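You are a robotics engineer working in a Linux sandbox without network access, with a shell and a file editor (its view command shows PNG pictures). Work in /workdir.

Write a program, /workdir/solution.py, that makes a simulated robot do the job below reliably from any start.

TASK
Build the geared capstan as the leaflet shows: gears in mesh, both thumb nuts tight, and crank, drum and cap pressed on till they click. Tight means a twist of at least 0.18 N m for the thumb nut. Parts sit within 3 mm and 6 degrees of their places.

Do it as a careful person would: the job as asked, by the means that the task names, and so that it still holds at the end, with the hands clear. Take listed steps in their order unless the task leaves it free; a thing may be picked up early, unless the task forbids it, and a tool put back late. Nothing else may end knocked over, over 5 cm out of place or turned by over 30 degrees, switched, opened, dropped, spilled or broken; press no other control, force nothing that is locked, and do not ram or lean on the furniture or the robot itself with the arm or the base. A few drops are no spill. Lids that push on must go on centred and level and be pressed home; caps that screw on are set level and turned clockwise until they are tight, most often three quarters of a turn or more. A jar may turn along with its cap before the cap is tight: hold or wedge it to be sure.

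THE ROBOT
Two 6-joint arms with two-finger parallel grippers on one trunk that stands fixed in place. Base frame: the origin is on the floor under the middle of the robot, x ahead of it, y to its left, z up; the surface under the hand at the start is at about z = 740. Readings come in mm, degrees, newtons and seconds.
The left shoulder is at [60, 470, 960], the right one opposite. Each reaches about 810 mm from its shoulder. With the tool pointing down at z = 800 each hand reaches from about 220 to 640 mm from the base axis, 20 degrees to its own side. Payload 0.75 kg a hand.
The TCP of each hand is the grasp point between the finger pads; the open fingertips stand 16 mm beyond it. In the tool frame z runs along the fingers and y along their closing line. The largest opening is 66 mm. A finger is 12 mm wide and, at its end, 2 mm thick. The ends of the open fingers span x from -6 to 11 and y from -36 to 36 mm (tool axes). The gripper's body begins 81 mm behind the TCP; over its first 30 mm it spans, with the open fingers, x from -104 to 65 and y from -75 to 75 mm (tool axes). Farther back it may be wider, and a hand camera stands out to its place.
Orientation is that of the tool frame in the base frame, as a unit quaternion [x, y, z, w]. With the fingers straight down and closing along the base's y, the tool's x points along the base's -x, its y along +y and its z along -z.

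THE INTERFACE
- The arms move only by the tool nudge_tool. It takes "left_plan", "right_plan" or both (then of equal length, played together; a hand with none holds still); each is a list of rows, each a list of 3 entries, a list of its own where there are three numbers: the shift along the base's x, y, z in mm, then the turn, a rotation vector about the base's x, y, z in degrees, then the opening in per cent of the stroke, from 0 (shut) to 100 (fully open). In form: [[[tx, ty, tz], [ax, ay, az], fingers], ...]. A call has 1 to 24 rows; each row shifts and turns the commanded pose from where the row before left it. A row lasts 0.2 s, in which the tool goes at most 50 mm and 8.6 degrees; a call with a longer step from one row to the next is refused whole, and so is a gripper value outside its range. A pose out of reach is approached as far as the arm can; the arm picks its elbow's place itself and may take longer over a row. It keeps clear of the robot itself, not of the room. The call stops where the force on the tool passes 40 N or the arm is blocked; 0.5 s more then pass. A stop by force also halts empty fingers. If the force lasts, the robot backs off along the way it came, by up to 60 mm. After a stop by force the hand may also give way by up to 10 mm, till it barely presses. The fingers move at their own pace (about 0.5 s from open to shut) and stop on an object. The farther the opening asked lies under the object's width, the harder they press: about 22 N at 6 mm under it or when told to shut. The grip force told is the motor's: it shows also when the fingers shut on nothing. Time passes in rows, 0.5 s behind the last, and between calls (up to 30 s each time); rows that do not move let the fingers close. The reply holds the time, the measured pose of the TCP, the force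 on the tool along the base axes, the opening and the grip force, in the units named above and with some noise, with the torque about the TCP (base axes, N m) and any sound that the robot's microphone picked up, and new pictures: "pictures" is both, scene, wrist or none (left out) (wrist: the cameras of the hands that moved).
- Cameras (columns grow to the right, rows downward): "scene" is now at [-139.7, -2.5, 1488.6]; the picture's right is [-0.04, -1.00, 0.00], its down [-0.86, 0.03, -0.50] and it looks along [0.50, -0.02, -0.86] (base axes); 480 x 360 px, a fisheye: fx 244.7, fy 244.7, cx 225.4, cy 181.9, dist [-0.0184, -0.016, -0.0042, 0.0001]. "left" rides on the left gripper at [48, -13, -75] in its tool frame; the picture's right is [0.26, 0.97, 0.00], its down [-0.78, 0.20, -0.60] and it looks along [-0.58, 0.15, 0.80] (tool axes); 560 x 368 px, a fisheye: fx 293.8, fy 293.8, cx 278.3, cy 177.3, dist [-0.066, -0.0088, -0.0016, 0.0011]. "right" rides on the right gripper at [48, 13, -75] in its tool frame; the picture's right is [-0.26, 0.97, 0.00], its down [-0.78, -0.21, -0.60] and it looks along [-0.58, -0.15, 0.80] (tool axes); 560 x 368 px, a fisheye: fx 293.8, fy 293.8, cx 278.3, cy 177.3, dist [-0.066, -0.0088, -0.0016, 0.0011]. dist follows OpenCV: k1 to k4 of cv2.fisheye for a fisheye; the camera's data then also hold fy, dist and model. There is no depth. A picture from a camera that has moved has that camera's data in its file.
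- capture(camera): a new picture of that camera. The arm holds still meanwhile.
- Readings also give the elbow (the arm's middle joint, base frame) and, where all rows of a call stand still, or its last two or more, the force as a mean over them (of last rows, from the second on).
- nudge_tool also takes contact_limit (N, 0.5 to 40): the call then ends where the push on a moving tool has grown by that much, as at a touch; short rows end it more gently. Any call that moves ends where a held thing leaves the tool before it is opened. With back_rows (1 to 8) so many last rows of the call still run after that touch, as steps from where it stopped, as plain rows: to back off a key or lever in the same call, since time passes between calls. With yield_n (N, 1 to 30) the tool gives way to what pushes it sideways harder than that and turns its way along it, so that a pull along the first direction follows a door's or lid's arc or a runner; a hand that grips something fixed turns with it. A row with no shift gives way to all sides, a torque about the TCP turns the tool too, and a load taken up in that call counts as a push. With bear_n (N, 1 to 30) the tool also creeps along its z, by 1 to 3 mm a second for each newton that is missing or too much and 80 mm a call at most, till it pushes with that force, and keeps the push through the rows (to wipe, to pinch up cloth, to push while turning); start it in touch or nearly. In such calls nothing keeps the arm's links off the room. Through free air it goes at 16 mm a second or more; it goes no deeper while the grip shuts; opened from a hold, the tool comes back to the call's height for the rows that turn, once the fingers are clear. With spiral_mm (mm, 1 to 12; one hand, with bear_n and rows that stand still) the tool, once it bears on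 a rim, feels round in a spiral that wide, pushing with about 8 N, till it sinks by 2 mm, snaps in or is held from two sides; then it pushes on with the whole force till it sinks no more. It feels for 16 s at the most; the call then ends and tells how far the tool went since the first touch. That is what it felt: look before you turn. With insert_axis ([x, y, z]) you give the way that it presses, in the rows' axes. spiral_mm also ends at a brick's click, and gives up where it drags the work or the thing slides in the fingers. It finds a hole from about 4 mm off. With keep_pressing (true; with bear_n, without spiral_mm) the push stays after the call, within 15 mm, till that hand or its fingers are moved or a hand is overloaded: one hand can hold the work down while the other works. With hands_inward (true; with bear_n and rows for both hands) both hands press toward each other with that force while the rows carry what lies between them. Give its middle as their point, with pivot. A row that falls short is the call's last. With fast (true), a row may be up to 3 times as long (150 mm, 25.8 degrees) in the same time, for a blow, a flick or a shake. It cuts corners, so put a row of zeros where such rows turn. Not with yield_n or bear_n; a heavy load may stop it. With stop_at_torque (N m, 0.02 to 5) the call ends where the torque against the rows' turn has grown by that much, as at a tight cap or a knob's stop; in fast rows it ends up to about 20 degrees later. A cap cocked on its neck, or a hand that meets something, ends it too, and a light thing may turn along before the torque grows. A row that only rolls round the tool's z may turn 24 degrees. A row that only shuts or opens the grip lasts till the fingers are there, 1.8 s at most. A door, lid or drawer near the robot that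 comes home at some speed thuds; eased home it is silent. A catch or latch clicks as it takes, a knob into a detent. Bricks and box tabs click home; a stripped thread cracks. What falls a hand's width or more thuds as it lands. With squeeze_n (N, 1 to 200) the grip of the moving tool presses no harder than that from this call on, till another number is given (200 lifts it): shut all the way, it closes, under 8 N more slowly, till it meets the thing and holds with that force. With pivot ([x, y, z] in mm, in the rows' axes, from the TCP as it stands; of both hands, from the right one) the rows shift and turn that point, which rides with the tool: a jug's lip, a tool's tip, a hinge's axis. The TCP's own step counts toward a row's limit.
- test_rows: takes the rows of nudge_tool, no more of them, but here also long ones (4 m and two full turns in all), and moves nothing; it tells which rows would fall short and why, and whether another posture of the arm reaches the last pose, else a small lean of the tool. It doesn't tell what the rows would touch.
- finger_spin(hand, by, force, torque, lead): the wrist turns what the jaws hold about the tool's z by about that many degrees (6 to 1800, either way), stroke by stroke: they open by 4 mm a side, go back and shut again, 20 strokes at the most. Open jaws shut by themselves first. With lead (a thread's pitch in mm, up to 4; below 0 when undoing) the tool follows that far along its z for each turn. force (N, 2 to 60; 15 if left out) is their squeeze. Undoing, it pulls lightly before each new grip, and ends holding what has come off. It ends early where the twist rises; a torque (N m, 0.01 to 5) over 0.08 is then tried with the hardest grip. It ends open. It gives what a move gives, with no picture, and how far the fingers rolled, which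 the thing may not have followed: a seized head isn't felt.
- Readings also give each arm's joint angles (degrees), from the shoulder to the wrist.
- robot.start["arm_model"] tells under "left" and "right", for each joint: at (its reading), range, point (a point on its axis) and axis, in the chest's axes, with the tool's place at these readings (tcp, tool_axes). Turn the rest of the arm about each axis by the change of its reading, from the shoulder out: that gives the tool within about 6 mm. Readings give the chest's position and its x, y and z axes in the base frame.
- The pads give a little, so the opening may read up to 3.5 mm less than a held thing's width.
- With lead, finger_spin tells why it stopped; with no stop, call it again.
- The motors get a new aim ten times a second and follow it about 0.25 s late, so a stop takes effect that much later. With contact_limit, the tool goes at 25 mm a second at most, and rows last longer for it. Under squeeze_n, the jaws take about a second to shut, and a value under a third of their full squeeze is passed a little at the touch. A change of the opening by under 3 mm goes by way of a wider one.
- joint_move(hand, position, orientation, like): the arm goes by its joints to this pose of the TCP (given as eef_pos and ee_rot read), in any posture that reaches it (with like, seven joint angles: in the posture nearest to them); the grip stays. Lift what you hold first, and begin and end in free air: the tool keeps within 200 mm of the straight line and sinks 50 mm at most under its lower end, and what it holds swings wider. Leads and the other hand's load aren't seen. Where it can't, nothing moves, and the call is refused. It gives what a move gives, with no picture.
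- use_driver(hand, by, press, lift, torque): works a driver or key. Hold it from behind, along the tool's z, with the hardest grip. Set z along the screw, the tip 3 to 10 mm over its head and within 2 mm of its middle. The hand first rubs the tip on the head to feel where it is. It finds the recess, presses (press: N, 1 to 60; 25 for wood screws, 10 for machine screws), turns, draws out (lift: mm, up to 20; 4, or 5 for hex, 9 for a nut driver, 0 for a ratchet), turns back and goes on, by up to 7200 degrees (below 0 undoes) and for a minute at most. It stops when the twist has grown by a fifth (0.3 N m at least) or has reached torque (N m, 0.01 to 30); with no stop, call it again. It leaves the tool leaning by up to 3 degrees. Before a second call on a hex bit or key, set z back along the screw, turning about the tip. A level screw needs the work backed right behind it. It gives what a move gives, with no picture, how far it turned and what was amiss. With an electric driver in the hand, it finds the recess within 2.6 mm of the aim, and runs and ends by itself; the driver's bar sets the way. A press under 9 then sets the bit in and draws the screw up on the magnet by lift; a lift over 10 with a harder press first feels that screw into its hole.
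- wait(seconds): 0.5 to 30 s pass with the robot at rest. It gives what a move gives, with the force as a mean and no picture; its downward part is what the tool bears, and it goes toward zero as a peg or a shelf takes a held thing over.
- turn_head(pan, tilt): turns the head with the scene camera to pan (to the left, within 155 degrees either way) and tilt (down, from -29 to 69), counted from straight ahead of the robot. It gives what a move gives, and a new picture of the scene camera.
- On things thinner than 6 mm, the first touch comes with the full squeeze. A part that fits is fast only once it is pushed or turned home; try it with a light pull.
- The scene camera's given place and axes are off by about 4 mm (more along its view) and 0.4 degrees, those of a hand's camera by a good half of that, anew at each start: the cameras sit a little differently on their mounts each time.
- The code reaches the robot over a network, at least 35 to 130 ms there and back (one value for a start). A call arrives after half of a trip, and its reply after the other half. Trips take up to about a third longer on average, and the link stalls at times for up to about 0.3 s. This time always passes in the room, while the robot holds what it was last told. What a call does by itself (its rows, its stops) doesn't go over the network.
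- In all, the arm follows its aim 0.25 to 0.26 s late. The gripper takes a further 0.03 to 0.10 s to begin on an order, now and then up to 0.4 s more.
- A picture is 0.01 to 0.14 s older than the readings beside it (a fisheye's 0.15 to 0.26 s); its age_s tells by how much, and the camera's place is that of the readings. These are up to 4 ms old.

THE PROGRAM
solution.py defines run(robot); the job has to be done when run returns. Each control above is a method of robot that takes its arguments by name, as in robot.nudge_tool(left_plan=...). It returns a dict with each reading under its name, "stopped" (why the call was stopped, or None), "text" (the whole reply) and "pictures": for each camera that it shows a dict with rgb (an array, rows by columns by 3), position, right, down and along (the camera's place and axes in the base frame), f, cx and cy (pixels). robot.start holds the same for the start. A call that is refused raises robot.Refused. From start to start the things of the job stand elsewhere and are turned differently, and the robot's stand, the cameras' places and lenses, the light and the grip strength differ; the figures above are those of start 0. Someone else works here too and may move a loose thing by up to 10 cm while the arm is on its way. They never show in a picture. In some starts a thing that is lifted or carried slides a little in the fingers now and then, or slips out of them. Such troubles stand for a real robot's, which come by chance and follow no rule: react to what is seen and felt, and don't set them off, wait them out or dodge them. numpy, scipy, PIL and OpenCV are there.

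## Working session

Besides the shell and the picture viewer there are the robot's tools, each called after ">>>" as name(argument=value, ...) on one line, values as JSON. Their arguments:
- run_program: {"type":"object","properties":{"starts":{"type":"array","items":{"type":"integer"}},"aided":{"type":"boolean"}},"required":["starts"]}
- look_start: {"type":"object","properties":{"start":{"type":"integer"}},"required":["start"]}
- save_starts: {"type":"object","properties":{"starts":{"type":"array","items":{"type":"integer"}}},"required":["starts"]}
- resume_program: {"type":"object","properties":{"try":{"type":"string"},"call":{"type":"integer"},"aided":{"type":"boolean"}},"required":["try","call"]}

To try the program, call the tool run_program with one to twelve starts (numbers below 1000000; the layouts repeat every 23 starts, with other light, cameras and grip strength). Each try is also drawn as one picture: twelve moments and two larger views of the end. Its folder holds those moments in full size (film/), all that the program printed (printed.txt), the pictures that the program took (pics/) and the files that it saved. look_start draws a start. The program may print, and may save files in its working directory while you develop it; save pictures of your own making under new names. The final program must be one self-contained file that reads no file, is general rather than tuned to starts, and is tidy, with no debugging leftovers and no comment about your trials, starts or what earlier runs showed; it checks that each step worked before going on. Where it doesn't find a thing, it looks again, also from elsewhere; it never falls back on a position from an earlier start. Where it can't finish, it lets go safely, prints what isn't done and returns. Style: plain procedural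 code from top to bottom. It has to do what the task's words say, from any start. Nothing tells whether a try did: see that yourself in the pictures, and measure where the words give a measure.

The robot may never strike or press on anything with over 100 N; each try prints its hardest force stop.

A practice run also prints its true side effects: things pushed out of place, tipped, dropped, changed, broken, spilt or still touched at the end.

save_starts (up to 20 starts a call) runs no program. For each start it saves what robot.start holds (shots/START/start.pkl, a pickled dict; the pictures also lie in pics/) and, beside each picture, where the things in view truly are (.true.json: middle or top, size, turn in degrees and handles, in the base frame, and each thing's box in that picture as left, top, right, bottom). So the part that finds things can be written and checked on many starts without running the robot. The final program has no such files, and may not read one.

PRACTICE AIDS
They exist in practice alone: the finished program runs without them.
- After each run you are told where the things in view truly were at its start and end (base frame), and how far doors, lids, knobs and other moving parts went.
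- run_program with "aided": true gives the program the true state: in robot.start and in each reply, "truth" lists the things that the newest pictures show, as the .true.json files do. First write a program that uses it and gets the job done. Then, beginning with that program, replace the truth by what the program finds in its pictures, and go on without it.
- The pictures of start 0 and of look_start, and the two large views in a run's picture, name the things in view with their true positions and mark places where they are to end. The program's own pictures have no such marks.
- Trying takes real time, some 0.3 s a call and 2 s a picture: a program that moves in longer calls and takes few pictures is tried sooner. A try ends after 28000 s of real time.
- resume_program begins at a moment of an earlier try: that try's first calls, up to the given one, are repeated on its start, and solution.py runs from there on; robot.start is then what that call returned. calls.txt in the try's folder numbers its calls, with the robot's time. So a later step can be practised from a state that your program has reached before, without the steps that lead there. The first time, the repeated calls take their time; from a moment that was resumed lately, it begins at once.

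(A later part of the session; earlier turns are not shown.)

```bash
cd /workdir; cat src/50_calibrate.py src/60_measure.py src/65_survey.py
```

```text
# ---------------------------------------------------------------- calibration

PLATE_CONTRAST = np.array([1, 0, -0.4])
# Views of the plate: the hand's yaw, lean ahead and lean aside, and the camera's height.
PLATE_VIEWS = [(0, 0, 0, 270), (45, 10, 12, 230), (0, 25, 0, 190), (-45, 10, -12, 230),
               (-70, 0, 0, 200), (-20, 0, 0, 190), (30, 0, 0, 190)]


def look(job, arm):
    reply = play(job, arm, [row(arm)], pictures="wrist")
    return hand_view(arm, reply["pictures"][arm.name])


def spread(shift, rotation):
    return np.diag(np.r_[np.broadcast_to(shift, 3), np.broadcast_to(rotation, 3) * DEG] ** 2)


def camera_doubt(view, frame, shift, rotation):
    """The covariance that doubt about the camera's pose gives to a frame in its picture."""
    lever = np.eye(6)
    lever[:3, 3:] = np.cross(np.eye(3), frame[:3, 3] - view.frame[:3, 3]).T
    return lever @ spread(shift, rotation) @ lever.T


def fit_thing(view, thing, covariance, windows, cover=None, expected=None, contrast=None):
    return fit_edges(view, thing.frame,
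                     lambda frame: outline(view, Record(name=thing.name, frame=frame), cover),
                     thing.frame if expected is None else expected,
                     covariance, windows, view.blind, contrast)


def calibrate_mount(view):
    """Finds where the camera sits on its hand, from the open fingers in its picture."""
    arm, edges = view.arm, finger_outline(view.gap)
    tool = true_tool(arm, view.joints)
    fit = fit_edges(view, tool, lambda _: edges, tool, spread(3, 0.3), (14, 8, 4, 2), view.rim,
                    np.full(3, 0.6))
    if fit.found > 0.8:
        arm.mounts.append(step_between(arm.mount_as_built, inverse(fit.frame) @ view.frame))
        arm.mount = nudged(arm.mount_as_built, np.median(arm.mounts, axis=0))
        view.frame = tool @ arm.mount
        mask_fingers(view)


def fit_plate_from_afar(view, plate):
    """Fits the plate to a picture whose camera may be far from where it is thought to be."""
    doubt = camera_doubt(view, plate.frame, 12, 4)
    layers, fits = edge_layers(view, 3), []
    for rise in (0, 18, -18):
        guess = Record(name=plate.name, frame=raised(plate.frame, rise))
        guess.frame = search(view, guess, layers, 64, 4, np.arange(-12, 13, 3) * DEG)[1]
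        guess.frame = fit_thing(view, guess, doubt, (30, 20, 12, 6, 3), expected=plate.frame,
                                contrast=PLATE_CONTRAST).frame
        fits.append(fit_thing(view, guess, doubt, (2, 1.5), expected=plate.frame))
        if fits[-1].found > 0.8:
            break
    return max(fits, key=lambda fit: fit.found)


def solve_errors(job, sightings, first_guess):
    """Sets the arms' errors and the plate's place so that all sightings agree."""
    def misses(unknowns):
        job.plate.frame = on_table(*unknowns[:3])
        rows = [(unknowns[:3] - first_guess) / [6, 6, 1.5 * DEG]]
        for arm, error in zip(job.arms, unknowns[3:].reshape(2, -1)):
            arm.error = error
            rows.append((error - ERROR_MEAN) / ERROR_SPREAD)
        for view, seen, weights in sightings:
            plate = true_tool(view.arm, view.joints) @ view.arm.mount @ seen
            miss = weights @ step_between(job.plate.frame, plate)
            rows.append(miss / (1 + miss @ miss / 20) ** 0.4)
        return np.concatenate(rows)

    start = np.r_[job.plate.frame[:2, 3], yaw_of(job.plate.frame),
                  np.ravel([arm.error for arm in job.arms])]
    misses(least_squares(misses, start, x_scale=np.r_[6, 6, DEG, ERROR_SPREAD, ERROR_SPREAD],
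                         ftol=1e-4).x)


def viewpoint(arm, target, yaw, ahead, aside, height):
    """A tool pose that shows the target just below the fingertips, leaning as far as need be."""
    bearing = np.arctan2(*(target - arm.shoulder)[1::-1])
    for lean in np.arange(ahead, 60 * DEG, 4 * DEG):
        axes = turn(bearing * UP) @ turn(aside * X_AXIS - lean * Y_AXIS) @ tool_axes(yaw)
        sight = axes @ [-0.33, 0.08 * arm.side, 0.94]
        tool = pose(target + sight * height / sight[2] - axes @ arm.mount[:3, 3], axes)
        if sight[2] < -0.4 and reaches(arm, tool, 35 * DEG):
            return tool
    return None


def calibrate(job):
    """Works out each arm's errors from pictures of the plate taken in different postures."""
    sightings, first_guess = [], np.r_[job.plate.frame[:2, 3], yaw_of(job.plate.frame)]
    for arm in job.arms:
        count = 0
        for yaw, ahead, aside, height in PLATE_VIEWS + PLATE_VIEWS[::-1]:
            goal = viewpoint(arm, job.plate.frame[:3, 3], arm.side * yaw * DEG, ahead * DEG,
                             arm.side * aside * DEG, height + 30 * (count == 0))
            if goal is None or count == len(PLATE_VIEWS):
                continue
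            travel(job, arm, goal)
            view = look(job, arm)
            calibrate_mount(view)
            arm.sample = view
            fit = fit_plate_from_afar(view, job.plate)
            job.note("cal", arm.name, yaw, ahead, aside, "found", fit.found, fit.extent, "miss", step_between(job.plate.frame, fit.frame) / np.r_[1, 1, 1, DEG, DEG, DEG])
            if fit.found > 0.6 and fit.extent > 250:
                doubt = (np.linalg.inv(fit.evidence + np.linalg.inv(spread(30, 10))) * 2
                         + camera_doubt(view, fit.frame, 0.4, 0.12))
                sightings.append((view, inverse(view.frame) @ fit.frame,
                                  np.linalg.cholesky(np.linalg.inv(doubt)).T))
                solve_errors(job, sightings, first_guess)
                count += 1
        if count < 3:
            raise Trouble(f"the {arm.name} hand's camera does not find the bedplate")
        park(job, arm)
    for view, _, _ in sightings:
        view.frame = true_tool(view.arm, view.joints) @ view.arm.mount
    return [view for view, _, _ in sightings]


# ---------------------------------------------------------------- measuring things

# For things that are not round: the range of turns to search through, and the step, in degrees.
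TURNS = {"pinion": (30, 3), "blue gear": (30, 2.5), "yellow gear": (30, 2.5),
         "output gear": (15, 2.5), "crank": (360, 12), "bridge bar": (13.5, 1.5)}
COLOURS = {"short spacer": [PALE], "long spacer": [PALE], "pinion": [ORANGE], "blue gear": [BLUE],
           "yellow gear": [YELLOW], "output gear": [GREEN], "pillar": [DARK], "bridge bar": [PALE],
           "thumb nut": [YELLOW], "crank": [DARK, RED], "drum": [RED], "cap": [PALE, DARK]}


def placed(job):
    return [thing for thing in job.things if thing.frame is not None]


def fixtures(job):
    """The leaflet, the plate and what is built on it."""
    return [job.leaflet, job.plate] + [part for part in job.parts if part.seat is not None]


def sort_colours(job, view):
    hidden = view.blind | grown(height_map(view, fixtures(job)) > 0, 3)
    view.colours = colours_of(view, ~hidden & pick(job.table, cells_of(rays_on_table(view))))
    view.unsure = grown(hidden, 10)
    return view


def inspect(job, arm):
    return sort_colours(job, look(job, arm))


def turns_of(thing):
    period, step = TURNS.get(thing.name, (1, 1))
    return np.arange(-(period // step // 2), period / step / 2) * step * DEG


def cover_for(job, view, thing):
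    """The height map of the other things that may hide some of this one."""
    others = [other for other in job.things if other is not thing and other.frame is not None
              and length(other.frame[:2, 3] - thing.frame[:2, 3]) < 200]
    return height_map(view, others)


def inside_and_around(view, thing):
    inside = height_map(view, [thing]) > 0
    return inside, grown(inside, 7) & ~grown(inside, 2)


def likeness(view, thing):
    """From 0 to 1, how well the thing's colours fill its outline, with bare wood around it."""
    inside, around = (view.colours[mask] for mask in inside_and_around(view, thing))
    share = np.isin(inside, COLOURS[thing.name]).sum() / (np.sum(inside != HIDDEN) + 10)
    bare = 1 - np.sum(around > WOOD) / (np.sum(around != HIDDEN) + 10)
    if thing.name == "cap":  # its flanks mirror the wood
        share = np.interp(share, (0, 0.33, 0.55, 1), (0, 0.9, 0.9, 0.3))
    return share * bare ** 3


def search_by_colour(view, thing, reach):
    """The thing's pose, shifted so that its outline best encloses a patch of its colours."""
    shifts, scores = level_shifts(reach, 1.5), 0
    middle = carry(thing.frame, skin(thing)).mean(axis=0)
    moves = project(view, middle + shifts) - project(view, middle)
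    own = np.isin(view.colours, COLOURS[thing.name]) * 1.0 - (view.colours == WOOD)
    for sign, mask in zip((1, -1), inside_and_around(view, thing)):
        pixels = np.argwhere(mask)[::mask.sum() // 400 + 1, ::-1]
        scores += sign * pick(own, pixels + moves[:, None]).sum(axis=1) / (len(pixels) + 1)
    return nudged(thing.frame, np.r_[shifts[scores.argmax()], 0, 0, 0])


def locate(job, view, thing, reach):
    """Measures a thing that stands upright within reach of where it is thought to be."""
    cover, turns, layers = cover_for(job, view, thing), turns_of(thing), edge_layers(view, 1)

    def starts():
        if reach > 4:
            yield search_by_colour(view, thing, reach)
            yield search(view, thing, edge_layers(view, 2), reach, 2, turns[::2], cover)[1]
        yield search(view, thing, layers, reach, 1, turns[::2], cover)[1]

    fits = []
    for frame in starts():
        guess = Record(name=thing.name, frame=frame)
        guess.frame = search(view, guess, layers, 3, 1, turns, cover)[1]
        fit = fit_thing(view, guess, spread((4, 4, 0.8), (0.3, 0.3, 4)), (3, 2, 1.5), cover)
        fit.score = fit.found * likeness(view, Record(name=thing.name, frame=fit.frame))
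        fits.append(fit)
        if fit.score > 0.6:
            break
    return max(fits, key=lambda fit: fit.score)


def measure_held(view):
    """Measures how the part sits between the fingers, which centre it along their closing line."""
    arm = view.arm
    part, tool = arm.held, true_tool(arm)
    pads, axes = carry(tool, [1, 0, 10]), np.kron(np.eye(2), tool[:3, :3])
    lever = np.eye(6)
    lever[:3, 3:] = np.cross(np.eye(3), part.frame[:3, 3] - pads).T
    doubt = lever @ axes @ spread((1.5, 0.3, 1.5), (0.7, 3, 4)) @ axes.T @ lever.T
    best = fit_thing(view, part, doubt, (8, 5, 3, 2, 1.5))
    if best.found < 0.55:  # it may have slid or swung
        layers = edge_layers(view, 1)
        for drop, swing in product((0, 5), np.array([0, -10, 10]) * DEG):
            swung = nudged(pose(pads), np.r_[-drop * UP, swing * tool[:3, 1]]) @ pose(-pads)
            guess = Record(name=part.name, frame=swung @ part.frame)
            guess.frame = search(view, guess, layers, 7, 1)[1]
            fit = fit_thing(view, guess, 4 * doubt, (3, 2, 1.5), expected=part.frame)
            if fit.found > best.found + 0.1:
                best = fit
    return best


def put_plate(job, frame):
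    job.plate.frame = frame
    for part in job.parts:
        if part.seat is not None:
            part.frame = frame @ part.seat


def on_plate(job, frame):
    return inverse(job.plate.frame) @ frame


def measure_plate(job, view):
    """Measures the plate from close by, where the arm's last errors then cancel out."""
    plate = job.plate
    cover = cover_for(job, view, plate)
    doubt = camera_doubt(view, plate.frame, 1, 0.25) + spread((1.5, 1.5, 0), (0, 0, 0.5))
    for windows in ((10, 5), (30, 20, 10, 5)):
        rough = fit_thing(view, plate, doubt, windows, cover, contrast=PLATE_CONTRAST).frame
        fit = fit_thing(view, Record(name=plate.name, frame=rough), doubt, (2.5, 1.5), cover,
                        expected=plate.frame)
        job.note("plate", fit.found, fit.extent, step_between(job.plate.frame, fit.frame) / np.r_[1, 1, 1, DEG, DEG, DEG])
        if fit.found > 0.6:
            put_plate(job, fit.frame)
            return
        doubt = doubt + spread((8, 8, 0), (0, 0, 3))
    raise Trouble("the bedplate is not where it was")


def measure_on_pin(job, view, part, step):
    """Fits a part to its pin's line, at its seat or higher up; None if it is not there."""
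    cover, layers = cover_for(job, view, part), edge_layers(view, 1)
    for heights in ([step.seat], np.arange(step.seat, step.tip, 2.5)):
        guesses = [Record(name=part.name, frame=job.plate.frame @ pose((0, step.y, height)))
                   for height in heights]
        frame = max((search(view, guess, layers, 1, 1, turns_of(part), cover) for guess in guesses),
                    key=lambda result: result[0])[1]
        expected = on_plate(job, frame)
        expected[:2, 3] = 0, step.y
        fit = fit_thing(view, Record(name=part.name, frame=frame), spread((0.6, 0.6, 3), (0.7, 0.7, 4)),
                        (3, 2, 1.5), cover, job.plate.frame @ expected)
        job.note("on pin", part.name, fit.found, fit.extent, on_plate(job, fit.frame)[:3, 3] - [0, step.y, step.seat])
        if fit.found > 0.45 and fit.extent > 80:
            return on_plate(job, fit.frame)
    return None


# ---------------------------------------------------------------- finding the parts

CLUTTER_LEVELS = 4, 12, 20, 30, 42, 56, 75, 100, 140, 200, 270


def shows(view, spots):
    """Which spots the view has in plain sight, from near and from above."""
    rays = spots - view.frame[:3, 3]
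    return (length(rays) < np.minimum(440, -1.75 * rays[..., 2])) & ~pick(view.unsure,
                                                                         project(view, spots))


def plan_views(job, spots, views):
    """Few poses from which, with the views at hand, each spot is seen from two places."""
    options, columns = [], obstacles(job)
    targets = spots[np.all(np.round(cells_of(spots)) % 12 == 0, axis=1)]
    for arm in job.arms:
        blank = Record(**{**vars(arm.sample), "unsure": grown(arm.sample.blind, 18)})
        points = hand_points(arm, FULL_OPENING)
        for target, yaw in product(targets, np.array([-60, -15, 30]) * arm.side * DEG):
            tool = viewpoint(arm, target, yaw, 0, 0, 250)
            if tool is not None and clearance(carry(tool, points), columns) > 25:
                options.append((arm, tool, shows(seen_from(blank, tool @ arm.mount), spots)))
    wanted, plan = 2 - sum(shows(view, spots) for view in views) + np.zeros(len(spots)), []
    while options:
        gains = [np.maximum(wanted, 0) @ seen * (1 if arm is job.builder else 0.75)
                 for arm, _, seen in options]
        if max(gains) < 8:
            break
        arm, tool, seen = options[np.argmax(gains)]
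        plan.append((arm, tool))
        wanted -= seen
        options = [option for option in options if length(option[1][:3, 3] - tool[:3, 3]) > 60]
    return plan


def look_around(job, region, views):
    """Adds to the views until they cover a region of the table."""
    spots = GRID[::4, ::4][region[::4, ::4]]
    behind = carry(inverse(job.leaflet.frame), spots)
    spots = spots[(behind[:, 0] < -110) | (np.abs(behind[:, 1]) > 230)]
    spots = spots[np.any(np.abs(carry(inverse(job.plate.frame), spots))[:, :2] > [55, 133], axis=1)]
    plan = plan_views(job, spots, views)
    job.note("views", len(spots), [(arm.name, tool[:3, 3].round()) for arm, tool in plan])
    for arm in job.arms[::-1]:
        tools = [tool for user, tool in plan if user is arm]
        while tools:
            make_way(job, arm)
            arm.opening = FULL_OPENING
            here = true_tool(arm)[:3, 3]
            travel(job, arm, tools.pop(np.argmin([length(tool[:3, 3] - here) for tool in tools])))
            views.append(inspect(job, arm))


def weight_of(view, spots):
    return 1 / length(spots - view.frame[:3, 3]) ** 4


def map_clutter(job, views, region):
    """Notes as clutter what no known thing explains and the views do not see through."""
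    unexplained = [np.where(grown(height_map(view, placed(job)) > 0, 5), HIDDEN, view.colours)
                   for view in views]
    standing = region & grown(job.table, -5)
    for level, top in zip(CLUTTER_LEVELS, CLUTTER_LEVELS[1:]):
        spots, votes = GRID[standing] + level * UP, 0
        for view, colours in zip(views, unexplained):
            seen = pick(colours, project(view, spots))
            votes += weight_of(view, spots) * np.select([seen == HIDDEN, seen == WOOD], [0, -2], 1)
        if level == CLUTTER_LEVELS[0]:
            job.clutter[region] = 0
            standing[standing] = votes > 0
        else:
            broad = grown(grown(standing, -7), 10)[standing]
            standing[standing] = (votes > 0) | (votes == 0) & (broad | (level < 42))
        job.clutter[standing] = top


def seeds(views, name):
    """The places on the table at which the views show patches of a part's size and colour."""
    points = skin(Record(name=name))
    height = 0.4 * points[:, 2].max()
    area = 2 * points[:, 0].max() * min(np.ptp(points, axis=0)[1:].max(), 40)
    found = []
    for view in views:
        for rows, columns in patches(grown(view.colours == COLOURS[name][0], 1), 30):
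            spot = at_height(view, [columns.mean(), rows.mean()], TABLE + height)
            size = len(rows) * (length(spot - view.frame[:3, 3]) / view.focal) ** 2 / area
            if 0.25 < size < 4 and shows(view, spot):
                found.append((weight_of(view, spot), spot))
    places = []
    for _, spot in sorted(found, key=lambda seed: -seed[0]):
        if all(length(spot - place) > 12 for place in places):
            places.append(spot)
    return [on_table(*place[:2]) for place in places]


def bar_seed(views):
    votes, weights = 0, 1e-14
    for view in views:
        seen = pick(view.colours, project(view, GRID + 6 * UP))
        weight = weight_of(view, GRID) * (seen != HIDDEN)
        votes, weights = votes + weight * np.where(seen == PALE, 1, -1), weights + weight
    return find_oblong(votes / weights, "bridge bar")[1]


def judge(job, views, name, frame):
    """Fits a part to the nearest views of a place; its score is how well they bear it out."""
    guess = Record(name=name, frame=frame, score=0)
    views = sorted((view for view in views if shows(view, frame[:3, 3])),
                   key=lambda view: -weight_of(view, frame[:3, 3]))
    fits = [locate(job, view, guess, 12) for view in views[:4]]
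    if fits:
        places = np.array([fit.frame[:3, 3] for fit in fits])
        sides = np.array([view.arm.side for view in views[:4]])
        apart = length(places - places[:, None]) / np.where(sides == sides[:, None], 4.5, 11)
        support = [fit.score for fit in fits] / (1 + apart ** 4)
        guess.frame = fits[support.sum(axis=1).argmax()].frame
        guess.score = support.sum(axis=1).max() / (len(fits) + 0.3)
    return guess


def study_fixtures(job, views):
    """Places the leaflet better, and finds the plate's crank end by its yellow dot."""
    steps, dots = [np.zeros(6)], 0
    for view in views:
        guess = Record(name="leaflet", frame=search(view, job.leaflet, edge_layers(view, 3), 48, 4,
                                                    np.arange(-4, 5, 2) * DEG)[1])
        fit = fit_thing(view, guess, spread((5, 5, 0.5), (0.1, 0.1, 2)), (6, 3))
        if fit.found > 0.5 and fit.extent > 200:
            steps.append(step_between(job.leaflet.frame, fit.frame))
        ends = carry(job.plate.frame, [[-35, 80.5, PLATE_TOP], [35, -80.5, PLATE_TOP]])
        pixels = project(view, ends)
        if not pick(view.blind, pixels).any():
            dots += np.sign(np.diff(tints(pick(view.image, pixels))[:, 2])[0])
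    job.leaflet.frame = nudged(job.leaflet.frame, np.median(steps, axis=0))
    job.crank_end = 1 if dots >= 0 else -1
    job.note("dots", dots)


def identify(job, views, region):
    """Gives a place to each loose part that has none or was thought to be in the region."""
    def within(frame):
        return pick(region, cells_of(frame[:3, 3]))

    wanted = [part for part in job.parts
              if part.seat is None and (part.frame is None or within(part.frame))]
    for part in wanted:
        if part.frame is not None:
            part.last_place, part.frame = part.frame[:3, 3], None
    guesses = [judge(job, views, name, frame) for name in sorted({part.name for part in wanted})
               for frame in ([bar_seed(views)] if name == "bridge bar" else seeds(views, name))]
    for guess in sorted(guesses, key=lambda guess: -guess.score):
        part = next((part for part in wanted if part.name == guess.name and part.frame is None), None)
        if part and guess.score > 0.25 and all(
                length(other.frame[:2, 3] - guess.frame[:2, 3]) > 14 for other in placed(job)):
            part.frame = guess.frame
            job.note("is", part.name, guess.score, part.frame[:2, 3])


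def survey(job, middle, radius, views=()):
    """Looks over the table around a place, and finds the parts and the clutter there."""
    region, views = job.table & (length(GRID - middle) < radius), list(views)
    look_around(job, region, views)
    identify(job, views, region)
    map_clutter(job, views + [job.overview], region)


def find(job, part):
    """Looks for a part near the place where it was, and then farther and farther off."""
    for radius in (160, 320, 1000):
        survey(job, job.plate.frame[:3, 3] if part.last_place is None else part.last_place, radius)
        if part.frame is not None:
            return
    raise Trouble(f"the {part.name} is not to be found")
```

```bash
cd /workdir; cat src/70_handling.py src/75_plate.py; cat dev/x_common.py dev/x_full.py dev/x_tq.py
```

```text
# ---------------------------------------------------------------- picking up and setting down

# Each part's width at the grip, and the heights of the grip's middle and of the fingertips.
GRIPS = {"short spacer": (15, 7, 2.5), "long spacer": (15, 13, 5), "pillar": (16, 22, 12),
         "pinion": (15.6, 32, 20), "blue gear": (26.6, 16, 11), "yellow gear": (26.6, 16, 11),
         "output gear": (15.6, 16, 11), "bridge bar": (30, 5.5, 2), "thumb nut": (26, 8, 2.5),
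         "crank": (40, 7, 2), "drum": (33.7, 34, 20), "cap": (22, 4, 1.5),
         "stud": (5.7, 45, 36)}
PAD_X = 2.5  # the middle of the finger pads in the tool frame
HOVER = 42.0
MOST_LEAN = 56 * DEG


def opening_for(part):
    return min(GRIPS[part.name][0] + 20, FULL_OPENING)


def grasp_pose(part, yaw, lean):
    _, middle, tips = GRIPS[part.name]
    axes = tool_axes(yaw, lean)
    tool = pose(part.frame[:3, 3] + middle * UP - axes @ [PAD_X, 0, 16 - middle + tips], axes)
    lowest = carry(tool, FINGER[0][:4])[:, 2].min()
    return raised(tool, max(part.frame[2, 3] + tips - lowest, 0))


def grasp_yaws(part):
    """The pads lie along the bar, and on two teeth each of a small gear."""
    if part.name == "bridge bar":
        return yaw_of(part.frame) + np.array([90, 270]) * DEG
    if part.name in ("blue gear", "yellow gear"):
        return yaw_of(part.frame) + np.arange(15, 360, 30) * DEG
    return np.arange(0, 360, 10) * DEG


def above(arm, tool, height=HOVER):
    return drawn_in(arm, tool, tool[2, 3] + height, 0)


def room_for(arm, tool, points, columns):
    """The hand's clearance at a pose and on its way down to it."""
    if not reaches(arm, tool) or carry(tool, BODY_POINTS)[:, 2].min() < TABLE + 5:
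        return -np.inf
    return min(clearance(carry(stop, points), columns)
               for stop in (tool, above(arm, tool, 20), above(arm, tool)))


def strain(arm, tool):
    """A cost for postures that are stretched or twisted."""
    joints = readings_for(arm, tool) / DEG
    return (0.05 * abs(joints[5] + 40 * arm.side) + 0.1 * abs(joints[3])
            + 0.3 * max(0, 45 - joints[2]) + 2 * max(0, joints[1] - 77))


def plan_grasp(job, arm, part, most_lean, near=None):
    """The best grasp in reach: upright if it can be, clear of others, the wrist little rolled."""
    columns, points = obstacles(job, part), hand_points(arm, opening_for(part), holding=False)
    best = np.inf, None
    for lean, yaw in product(np.arange(0, most_lean + 1e-6, 4 * DEG), grasp_yaws(part)):
        if lean / DEG > best[0]:
            break
        tool = grasp_pose(part, yaw, lean)
        room = room_for(arm, tool, points, columns)
        if room > 2:
            cost = lean / DEG + 3 * max(14 - room, 0) + strain(arm, tool)
            if near is not None:
                cost += length(step_between(near, tool)[3:]) / DEG
            if cost < best[0]:
                best = cost, tool
    return best


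def grasp_for(job, arm, part, most_lean=0.0, near=None):
    tool = plan_grasp(job, arm, part, most_lean, near)[1]
    if tool is None:
        raise Trouble(f"the {arm.name} hand has no way to grip the {part.name}")
    return tool


def upright_on_table(frame):
    return on_table(*frame[:2, 3], yaw_of(frame))


def close_on(job, arm, part, tool):
    """Goes down to a grasp, measures the part between the fingers and grips it."""
    move(job, arm, above(arm, tool, 20))
    for _ in range(2):
        move(job, arm, tool, 10)
        settle(job, arm, tool, within=(1.2, 0.8, 1.2))
        fit = locate(job, inspect(job, arm), part, 4)
        shift = fit.frame[:3, 3] - part.frame[:3, 3]
        job.note("at grasp", part.name, fit.found, fit.score, shift, step_between(tool, true_tool(arm)) / np.r_[1, 1, 1, DEG, DEG, DEG])
        tool, part.frame = pose(tool[:3, 3] + shift, tool[:3, :3]), fit.frame
        if length(step_between(tool, true_tool(arm))[:3]) < 3:
            break
    set_opening(job, arm, 0)
    job.note("width", arm.width)
    if abs(arm.width + 1.5 - GRIPS[part.name][0]) > 4:
        raise Trouble(f"the fingers did not close on the {part.name}")
    arm.held, arm.grip = part, inverse(true_tool(arm)) @ part.frame
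    arm.grip[1, 3] -= carry(arm.grip, GRIPS[part.name][1] * UP)[1]


def pick_up(job, arm, part, most_lean=0.0):
    """Measures the part from above, grips it and lifts it."""
    make_way(job, arm)
    arm.opening, tool = opening_for(part), grasp_for(job, arm, part, most_lean)
    for reach in (16, 6, 6):
        travel(job, arm, above(arm, tool))
        fit = locate(job, inspect(job, arm), part, reach)
        job.note("hover", part.name, fit.found, fit.score, step_between(part.frame, fit.frame)[:3])
        if fit.score < 0.2:
            raise lost(part, "is not where it was")
        part.frame = upright_on_table(fit.frame)
        before, tool = tool, grasp_for(job, arm, part, most_lean, tool)
        if length(step_between(before, tool)[:3]) < 6:
            break
    close_on(job, arm, part, tool)
    move(job, arm, above(arm, true_tool(arm), 30), 10)


def let_go(job, arm):
    """Takes the pressure off what the hand grips, opens and rises."""
    arm.held = None
    move(job, arm, true_tool(arm), touching=True)
    set_opening(job, arm, arm.width + 13)
    move(job, arm, above(arm, true_tool(arm)), 12)


def holding_at(arm, position, heading):
    """The tool pose, looking along heading, that holds its part upright with its foot here."""
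    tool = inverse(arm.grip)
    tool = pose(position, turn((heading - heading_of(tool)) * UP)) @ tool
    return tool


def heading_of(tool):
    return np.arctan2(-tool[0, 1], tool[1, 1])


def plan_set_down(job, arm, keep_free):
    """Where to put the held part so that the building arm gets at it as well as may be."""
    part, columns = arm.held, np.vstack([obstacles(job), *keep_free])
    points, radius = hand_points(arm, GRIPS[part.name][0] + 12), length(skin(part)[:, :2]).max()
    spots = GRID[::2, ::2][grown(job.table, -8)[::2, ::2]]
    spots = spots[length((spots - arm.shoulder)[:, :2]) < 730]
    room = np.array([clearance(spot[None], columns, 80) for spot in spots]) - radius
    costs = (0.5 * np.maximum(length((spots - job.builder.shoulder)[:, :2]) - 545, 0)
             + np.maximum(40 - room, 0) + 0.03 * length(spots - part.frame[:3, 3]))
    best = np.inf, None
    for index in sorted(np.flatnonzero(room > 14), key=lambda index: costs[index]):
        if costs[index] > best[0] - 15:
            break
        cost, tool = np.inf, None
        for heading in np.arange(0, 360, 15) * DEG:
            option = holding_at(arm, spots[index], heading)
            space = room_for(arm, option, points, columns)
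            if space > 5 and 3 * max(14 - space, 0) + strain(arm, option) < cost:
                cost, tool = 3 * max(14 - space, 0) + strain(arm, option), option
        if cost + costs[index] < best[0]:
            there = Record(name=part.name, frame=tool @ arm.grip)
            cost += costs[index] + min(plan_grasp(job, job.builder, there, 0)[0], 60)
            if cost < best[0]:
                best = cost, tool
    if best[1] is None:
        raise Trouble(f"there is no free place for the {part.name}")
    return best[1]


def set_down(job, arm, keep_free=()):
    """Stands the held part on the table, away from these columns too."""
    tool = plan_set_down(job, arm, keep_free)
    spot, heading = (tool @ arm.grip)[:3, 3], heading_of(tool)
    travel(job, arm, above(arm, tool, 25))
    check_grip(job, look(job, arm))
    tool = holding_at(arm, spot, heading)
    move(job, arm, raised(tool, 2), 8)
    for press in (1.5, 2.5, 3.5, 5):
        bear(job, arm, raised(tool, -1), press)
        if arm.held.frame[2, 3] < TABLE + 0.8:
            break
    part = arm.held
    job.note("set down", part.name, part.frame[:3, 3], tilt_of(part.frame) / DEG, press)
    let_go(job, arm)
    part.frame = upright_on_table(part.frame)


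def check_grip(job, view):
    arm = view.arm
    fit = measure_held(view)
    grip = inverse(true_tool(arm)) @ fit.frame
    job.note("held", arm.held.name, fit.found, step_between(arm.grip, grip) / np.r_[1, 1, 1, DEG, DEG, DEG])
    arm.grip, arm.held.frame = grip, fit.frame


def bring(job, part):
    """Moves a part, by either arm, until the building arm can grip it from straight above."""
    for _ in range(4):
        if plan_grasp(job, job.builder, part, 0)[0] < 45:
            return
        move_part(job, part)


def move_part(job, part, keep_free=()):
    arm = min(job.arms, key=lambda arm: plan_grasp(job, arm, part, MOST_LEAN)[0]
              - 12 * (arm is job.builder))
    pick_up(job, arm, part, MOST_LEAN)
    set_down(job, arm, keep_free)


def make_way(job, arm):
    for other in job.arms:
        if other is not arm:
            park(job, other)


# ---------------------------------------------------------------- drawing the plate into reach

def find_plate(job):
    """Looks at the plate from above, and from the head as well if it is not where it was."""
    arm = job.builder
    make_way(job, arm)
    for yaw in (-25, 10, -50):
        goal = viewpoint(arm, job.plate.frame[:3, 3], yaw * DEG, 0, 0, 230)
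        if goal is not None:
            travel(job, arm, goal)
            fit = fit_plate_from_afar(look(job, arm), job.plate)
            job.note("view plate", fit.found, step_between(job.plate.frame, fit.frame) / np.r_[1, 1, 1, DEG, DEG, DEG])
            if fit.found > 0.5:
                put_plate(job, upright_on_table(fit.frame))
                return
        park(job, arm)
        spot_plate(job)
    raise Trouble("the bedplate is not to be found")


def far_stud(job):
    """The stud that is farther from the builder, turned so that its y points along the plate."""
    ends = [job.plate.frame @ pose(rotation=turn(angle * UP)) @ pose((0, -100, 0)) for angle in (0, np.pi)]
    return Record(name="stud", frame=max(ends, key=lambda end: length(end[:3, 3] - job.builder.shoulder)))


def dragged(stud, shift):
    """About where the plate ends when this stud is pulled by a level shift."""
    frame = stud.frame @ pose((0, 100, 0))
    for _ in range(10):
        aside, along, _ = frame[:3, :3].T @ shift / 10
        frame = frame @ pose((0.36 * aside, along, 0), turn(aside / 156 * UP))
    return frame


def plan_drag(job):
    """The pull on the far stud that lets the builder stand upright over it; None if it can now."""
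    arm, stud = job.builder, far_stud(job)
    excess = length((stud.frame[:3, 3] - arm.shoulder)[:2]) - 572
    if excess < 14:
        return None
    inward = np.arctan2(*(arm.shoulder - stud.frame[:3, 3])[1::-1])
    columns, options = obstacles(job, job.plate), []
    for angle in np.arange(-40, 41, 5) * DEG:
        shift = outward(inward + angle) * min(excess, 62) / np.cos(angle)
        end = dragged(stud, shift)
        moved = step_between(dragged(stud, 0 * shift), end)
        cost = (2 * max(10 - clearance(carry(end, skin(job.plate)), columns), 0) + 0.1 * length(shift)
                + 5 * max(length(moved[:2]) - 40, 0) + 5 * max(abs(moved[5]) / DEG - 22, 0))
        options.append((cost, shift))
    job.note("drag", *min(options, key=lambda option: option[0]))
    return min(options, key=lambda option: option[0])[1]


def clear_way(job, shift):
    """Moves the loose parts that the plate would run into."""
    way = [column for share in (0.5, 1.1) for column in
           columns_of(Record(name="bedplate", frame=dragged(far_stud(job), share * shift)))]
    for part in job.parts:
        if part.frame is not None and clearance(carry(part.frame, skin(part)), np.array(way)) < 5:
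            job.note("in the way", part.name)
            move_part(job, part, way)


def drag_plate(job, shift):
    arm = job.builder
    make_way(job, arm)
    arm.opening = opening_for(far_stud(job))
    travel(job, arm, above(arm, grasp_for(job, arm, far_stud(job), MOST_LEAN)))
    measure_plate(job, look(job, arm))
    stud = far_stud(job)
    tool = grasp_for(job, arm, stud, MOST_LEAN, true_tool(arm))
    move(job, arm, tool, 10)
    settle(job, arm, tool, within=(1.5, 2, 2))
    set_opening(job, arm, 0)
    start = true_tool(arm)
    goal = aim = nudged(start, np.r_[shift, 0, 0, 0])
    for _ in range(6):
        move(job, arm, aim, 6, touching=True)
        miss = step_between(true_tool(arm), goal)[:3]
        job.note("dragging", miss, arm.width)
        if miss @ unit(shift) < 4 and length(miss[:2]) < 9:
            break
        aim = nudged(aim, np.r_[0.8 * miss, 0, 0, 0])
    move(job, arm, true_tool(arm))
    end = dragged(stud, step_between(start, true_tool(arm))[:3] * [1, 1, 0])
    put_plate(job, end @ inverse(dragged(stud, 0 * shift)) @ job.plate.frame)
    let_go(job, arm)


def draw_plate_near(job):
    """Slides the bare plate by its far stud until the builder reaches all of its pins."""
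    for _ in range(4):
        shift = plan_drag(job)
        if shift is None:
            return
        clear_way(job, shift)
        drag_plate(job, shift)
        job.builder.opening = FULL_OPENING
        find_plate(job)
    raise Trouble("the bedplate stays out of reach")


# ======== dev only
import pickle, time, copy
np.set_printoptions(precision=2, suppress=True, linewidth=170)
def dev_job(robot):
    job = Record(robot=robot, arms=[new_arm(n, robot.start) for n in ("left", "right")], tag='', LOG=[], truth={}, n=0)
    out = open('notes.txt', 'w')
    def note(*a): print('[%d]' % job.n, *[round(x, 2) if isinstance(x, float) else x for x in a], file=out, flush=True)
    def log(control, arguments, reply):
        job.n += 1
        job.LOG.append((job.tag, dict(reply, control=control, arguments=arguments, n=job.n, arms=[dict(error=a.error.copy(), mount=a.mount.copy(), lag=a.lag.copy()) for a in job.arms])))
    job.note, job.log = note, log
    return job
def truths(reply):
    return [t for t in reply.get('truth') or []]
def dump(job, **extra):
    pickle.dump(job.LOG, open('log.pkl', 'wb'))
    pickle.dump(dict(arms=[dict(vars(a), held=None) for a in job.arms], plate=job.plate.frame, **extra), open('end.pkl', 'wb'))
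def merged(*replies):
    T = []
    for r in replies:
        T += [t for t in truths(r) if not any(u['name'] == t['name'] and length(np.subtract(u['centre'], t['centre'])) < 5 for u in T)]
    return T
KIND={'drive pinion':'pinion','double gear':'blue gear','output gear':'output gear','short spacer':'short spacer','long spacer':'long spacer','bridge pillar':'pillar','bridge bar':'bridge bar','thumb nut':'thumb nut','hand crank':'crank','capstan drum':'drum','drum cap':'cap','capstan bedplate':'bedplate','capstan leaflet':'leaflet'}
D6 = np.r_[1, 1, 1, DEG, DEG, DEG]
def checkpoint(job):
    state = {k: v for k, v in vars(job).items() if k not in ('robot', 'note', 'log', 'LOG')}
    pickle.dump(state, open('state_%d.pkl' % job.n, 'wb')); job.note('checkpoint')
def restore(robot, path):
    job = dev_job(robot); vars(job).update(pickle.load(open(path, 'rb')))
    for arm in job.arms: read_arm(arm, robot.start)
    return job
def aided_start(robot):
    job = dev_job(robot); job.things, job.clutter = [], []
    for arm in job.arms:
        move(job, arm, pose(arm.shoulder + [210, -30 * arm.side, 70], tool_axes(0)), 35)
    job.tag = 'scene'
    r = play(job, job.arms[0], [row(job.arms[0])], pictures='scene')
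    T = job.T = merged(robot.start, r); n = 0
    for t in T:
        if t['name'] in KIND:
            k = KIND[t['name']]
            if k == 'blue gear':
                n += 1; k = k if n == 1 else 'yellow gear'
            job.things.append(Record(name=k, frame=on_table(*t['centre'][:2], (t['yaw'] + 90) * DEG), seat=None))
        else: job.clutter.append((*t['centre'][:2], np.hypot(*t['size'][:2]) / 2, t['size'][2]))
    job.plate = named(job, 'bedplate')[0]
    if not named(job, 'leaflet'): job.things.append(Record(name='leaflet', frame=job.plate.frame @ pose((275, 40, 0))))
    job.tag = 'cal'
    calibrate(job)
    checkpoint(job)
    return job
def named(job, name): return [t for t in job.things if t.name == name]
def true_of(reply, part):
    c = [t for t in truths(reply) if KIND.get(t['name']) == part.name.replace('yellow', 'blue')]
    t = min(c, key=lambda t: length(t['centre'][:2] - part.frame[:2, 3])) if c else None
    return t and (t['centre'], t['foot_top_z'], t['tilt'], t['yaw'])
def say(job, arm, reply, what, target=None):
    t = true_tool(arm)
    job.note(what, 'foot' if target is not None else 'tcp', (carry(inverse(target), (t @ arm.grip)[:3, 3]) if target is not None else t[:3, 3]), 'F', reply[arm.name + '_wrist_force'], 'w', arm.width, reply['stopped'] or '')
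def aided_more(job):
    job.builder = job.arms[0]
    c = job.plate.frame[:3, 3]
    job.table_spots = np.array([(x, y, TABLE) for x in np.arange(c[0] - 195, 700, 12) for y in np.arange(-300, c[1] + 420, 12)])
    for t in job.things: t.seat = getattr(t, 'seat', None)
    if length(named(job, 'blue gear')[0].frame[:2, 3] - job.builder.shoulder[:2]) > length(named(job, 'yellow gear')[0].frame[:2, 3] - job.builder.shoulder[:2]):
        a, b = named(job, 'blue gear')[0], named(job, 'yellow gear')[0]; a.name, b.name = b.name, a.name
def local(job, part): return carry(inverse(job.plate.frame), part.frame[:3, 3])
def tell(job, arm, r, what):
    extra = [l for l in r['text'].split('\n') if not l.startswith(('left_', 'right_', 'chest', 'head', 'clock', 'left joints', 'truth', 'stopped'))]
    job.note(what, 't', r['clock'], local(job, arm.held) if arm.held else true_tool(arm)[:3, 3], 'F', r[arm.name + '_wrist_force'], 'M', r[arm.name + '_moment'], 'w', arm.width, (r['stopped'] or '')[:100], str(extra)[:300])
def hook(job):
    out = open('notes.txt', 'w'); job.LOG = []; job.n = getattr(job, 'n', 0); job.tag = getattr(job, 'tag', '')
    def note(*a): print('[%d]' % job.n, *[round(x, 2) if isinstance(x, float) else x for x in a], file=out, flush=True)
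    def log(control, arguments, reply):
        job.n += 1
        job.LOG.append((job.tag, dict(reply, control=control, arguments=arguments, n=job.n, arms=[dict(error=a.error.copy(), mount=a.mount.copy(), lag=a.lag.copy(), held=a.held and a.held.name) for a in job.arms],
                                      things=[(t.name, t.frame, t.seat) for t in job.things] if reply.get('pictures') else None)))
        heard = [l for l in reply['text'].split('\n') if l.startswith('heard')]
        if (heard and heard != ['heard: snap']) or (reply.get('stopped') and 'stop_at_torque' not in arguments): note('!!', heard, reply.get('stopped'))
    def mark():
        state = {k: v for k, v in vars(job).items() if k not in ('robot', 'note', 'log', 'LOG', 'mark')}
        pickle.dump(state, open('state_%d.pkl' % job.n, 'wb')); note('checkpoint')
    job.note, job.log, job.mark = note, log, mark
    return job
RESUME = None
LAST = 99
def run(robot):
    job = new_job(robot)
    if RESUME:
        vars(job).update(pickle.load(open(RESUME, 'rb')))
        for t in job.things: t.last_place = getattr(t, 'last_place', None)
        job.surveyed = True
        for arm in job.arms: read_arm(arm, robot.start)
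    hook(job)
    try:
        if not RESUME or job.tag == 'ready': job.step = 0; job.tag = 'ready'; persist(job, get_ready)
        while job.step < min(len(STEPS), LAST):
            name, y, tip, seat = STEPS[job.step]
            job.tag = name; job.note('=====', job.tag, job.LOG[-1][1]['clock'] if job.LOG else '')
            job.mark()
            step = Record(name=name, y=job.crank_end * y, tip=tip, seat=seat, clicks=job.clicks, turned=0.0)
            persist(job, do_step, next_part(job, name), step)
            job.step += 1
        print('built')
    except Trouble as e:
        job.note('TROUBLE', e); print(job.tag, e)
    finally: dump(job)
    try:
        free_hands(job)
        for arm in job.arms: park(job, arm)
        play(job, job.builder, [row(job.builder)], pictures='scene')
    finally: dump(job)
def run(robot):
    job = new_job(robot)
    vars(job).update(pickle.load(open('/workdir/runs/024_start24/state_470.pkl', 'rb')))
    for arm in job.arms: read_arm(arm, robot.start)
    hook(job); job.n = 618; arm = job.builder; arm.opening = 0; arm.lag = np.zeros(6)
    step = Record(name='thumb nut', y=-100 * job.crank_end, tip=69.5, seat=55, clicks=0, turned=2240 * DEG)
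    nut = next_part(job, 'thumb nut'); nut.seat = pose((0, step.y, 55)); put_plate(job, job.plate.frame)
    try:
        for th in (0.16, 0.18, 0.2, 0.22, 0.24, 0.26, 0.18, 0.2, 0.22, 0.24):
            regrip_nut(job, step); job.note('TH', th); stroke(job, step, 24 * DEG, stop_at_torque=th)
        for k in range(2):
            regrip_nut(job, step); job.note('TH fast'); stroke(job, step, 24 * DEG, fast=True)
        for k in range(2):
            regrip_nut(job, step); job.note('TH roll rows')
            r = play(job, arm, [row(arm, np.r_[0, 0, 0, true_tool(arm)[:3, 2] * 23 * DEG])] * 1); stroke(job, step, 0.1 * DEG)
        set_opening(job, arm, 50)
        for th in (0.02, 0.03, 0.04, 0.06, 0.08, 0.1):
            roll(job, step, -95 * DEG - arm.joints[5], fast=True); job.note('TH air', th); stroke(job, step, 24 * DEG, stop_at_torque=th)
        regrip_nut(job, step)
        r = call(job, 'finger_spin', hand='left', by=30, force=25, torque=0.25, lead=1); job.note('SPIN', r['text'][:200], [l for l in r['text'].split('\n') if not l.startswith(('left_', 'right_', 'chest', 'head'))], [(t['yaw'], t['centre'][2]) for t in r.get('truth') or [] if t['name'] == 'thumb nut'])
    except Trouble as e: job.note('TROUBLE', e)
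    finally: dump(job)
```

```bash
cd /workdir; cat runs/025_start24/notes.txt | cut -c1-260 | head -60; cat dev/ld.py
```

```text
[621] plate 0.39 562.09 [-4.23  0.28 -1.57 -0.11  0.32 -1.54]
[621] plate 0.96 554.52 [-6.4   0.8  -0.61  0.01 -0.39 -2.34]
[627] TH 0.16
[628] stroke 2263.69 23.69 [0.04, 0.17, -0.06] [2.4, -2.8, -0.1] 24.3 [   1.51 -101.31   63.32] stopped in row 4 (left hand): the torque grew by the amount  [(129.0, 802.0)]
[631] plate 0.96 551.18 [ 0.57 -0.51 -0.21  0.05  0.08  0.58]
[635] TH 0.18
[636] stroke 2266.17 2.48 [-0.05, -0.02, -0.23] [1.8, -2.7, 1.5] 25.0 [  0.54 -99.59  60.93] stopped in row 3 (left hand): the torque grew by the amount  [(129.0, 802.0)]
[639] plate 0.96 555.83 [ 0.17 -0.01  0.25  0.08  0.03 -0.22]
[645] TH 0.2
[646] stroke 2289.76 23.59 [-0.13, -0.08, 0.28] [-4.4, 3.0, 4.0] 24.6 [   2.23 -100.11   62.43]  [(129.0, 802.0)]
[649] plate 0.96 567.56 [-0.16 -0.4  -0.08 -0.05 -0.06  0.42]
[655] TH 0.22
[656] stroke 2313.52 23.76 [0.21, 0.16, 0.31] [-0.5, -0.6, 2.5] 24.6 [  2.51 -99.68  59.45]  [(128.0, 802.0)]
[659] plate 0.96 562.99 [ 0.33 -0.31 -0.09 -0.01 -0.08  0.08]
[662] TH 0.24
[663] stroke 2337.2 23.67 [0.02, 0.16, 0.26] [-5.1, 6.1, 0.1] 24.6 [   0.65 -100.34   60.53]  [(128.0, 802.0)]
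[666] plate 0.97 567.28 [ 0.2   0.1  -0.02  0.07  0.05 -0.08]
[667] TH 0.26
[668] stroke 2360.49 23.29 [0.07, 0.0, 0.21] [-10.2, 12.1, 1.5] 24.6 [  -0.32 -100.45   60.59]  [(126.0, 802.0)]
[671] plate 0.96 564.74 [-0.57 -0.14 -0.06 -0.06  0.04 -0.25]
[674] TH 0.18
[675] stroke 2383.69 23.2 [0.12, 0.1, 0.27] [-4.9, 6.5, 0.2] 24.6 [  1.82 -98.08  58.78]  [(124.0, 802.0)]
[678] plate 0.96 554.78 [-0.73  0.35  0.09  0.09  0.13 -0.29]
[684] TH 0.2
[685] stroke 2387.42 3.73 [0.13, 0.1, -0.21] [9.7, -11.4, 3.0] 24.6 [ -1.58 -97.32  56.99] stopped in row 3 (left hand): the torque grew by the amount  [(123.0, 802.0)]
[688] plate 0.96 559.12 [-1.92  0.07 -0.04 -0.05  0.06 -1.  ]
[694] TH 0.22
[695] stroke 2391.63 4.21 [0.18, 0.13, -0.15] [10.0, -12.2, 4.3] 24.6 [  2.2  -98.3   60.93] stopped in row 3 (left hand): the torque grew by the amount  [(123.0, 802.0)]
[698] plate 0.95 549.23 [0.42 0.16 0.16 0.06 0.02 0.26]
[701] TH 0.24
[702] stroke 2398.06 6.43 [-0.13, 0.01, -0.19] [2.4, -1.9, 1.4] 25.0 [  0.47 -99.8   61.63] stopped in row 3 (left hand): the torque grew by the amount  [(123.0, 802.0)]
[705] plate 0.96 559.85 [ 0.04 -0.19  0.08  0.05  0.   -0.13]
[711] TH fast
[712] stroke 2421.42 23.36 [-0.2, -0.13, 0.15] [-11.2, 14.7, 0.7] 25.0 [  2.23 -98.5   61.46]  [(122.0, 802.0)]
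[715] plate 0.97 576.46 [-0.33  0.18 -0.37 -0.15 -0.16  0.03]
[718] TH fast
[719] stroke 2444.89 23.47 [-0.1, -0.06, 0.16] [-9.9, 13.4, -0.2] 25.0 [   0.51 -100.54   60.48]  [(122.0, 802.0)]
[722] plate 0.97 566.63 [ 0.15  0.02  0.45  0.02 -0.13  0.1 ]
[724] TH roll rows
[726] stroke 2445.43 0.54 [-0.09, -0.16, 0.17] [-10.6, 13.7, 3.2] 25.0 [ -0.57 -99.51  61.87]  [(122.0, 802.0)]
[729] plate 0.97 572.41 [-1.08  0.19 -0.24 -0.01  0.07 -0.76]
[731] TH roll rows
[733] stroke 2446.74 1.31 [-0.19, -0.11, 0.13] [-12.0, 17.3, 3.5] 25.0 [ -1.07 -98.63  61.85]  [(120.0, 802.0)]
[735] TH air 0.02
[736] stroke 2471.62 24.88 [0.06, 0.15, 0.09] [3.2, -3.5, 1.3] 49.9 [  2.25 -98.7   61.78]  [(120.0, 802.0)]
[737] TH air 0.03
[738] stroke 2496.69 25.07 [0.05, 0.11, 0.16] [4.6, -6.1, 2.2] 49.9 [   1.33 -100.43   60.89]  [(120.0, 802.0)]
[739] TH air 0.04
[740] stroke 2521.74 25.05 [-0.11, -0.03, 0.12] [-11.0, 13.9, 2.2] 49.9 [  0.72 -98.49  61.44]  [(120.0, 802.0)]
[741] TH air 0.06
[742] stroke 2546.47 24.73 [0.06, 0.11, 0.15] [-4.8, 6.4, 0.7] 49.9 [ -0.34 -98.65  61.14]  [(120.0, 802.0)]
[743] TH air 0.08
[744] stroke 2571.34 24.87 [-0.04, -0.12, 0.08] [-2.7, 3.2, 1.1] 49.9 [   0.62 -100.39   61.87]  [(120.0, 802.0)]
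[745] TH air 0.1
[746] stroke 2596.2 24.87 [0.03, 0.0, 0.08] [-1.7, 1.6, 1.2] 49.9 [  -0.04 -100.19   61.26]  [(120.0, 802.0)]
[749] plate 0.96 575.46 [-2.12  0.59  0.2   0.09 -0.03 -1.2 ]
[753] SPIN clock: 1276.2
left_eef_pos: [406.2, 34.0, 818.2]
left_ee_rot: [-0.106, 0.994, 0.014, -0.013]
left_wrist_force: [7.1, -9.9, -3.2]
import pickle,numpy as np,cv2
def load(run): return pickle.load(open(f'/workdir/runs/{run}/log.pkl','rb'))
def pics(run,tags=None):
    o=[]
    for t,r in load(run):
        for c,p in (r.get('pictures') or {}).items():
            if tags is None or t in tags: o.append((t,c,p,r))
    return o
def bgr(p,rot=True):
    i=np.ascontiguousarray(p['rgb'][...,::-1])
    return cv2.rotate(i,cv2.ROTATE_180) if rot else i
```

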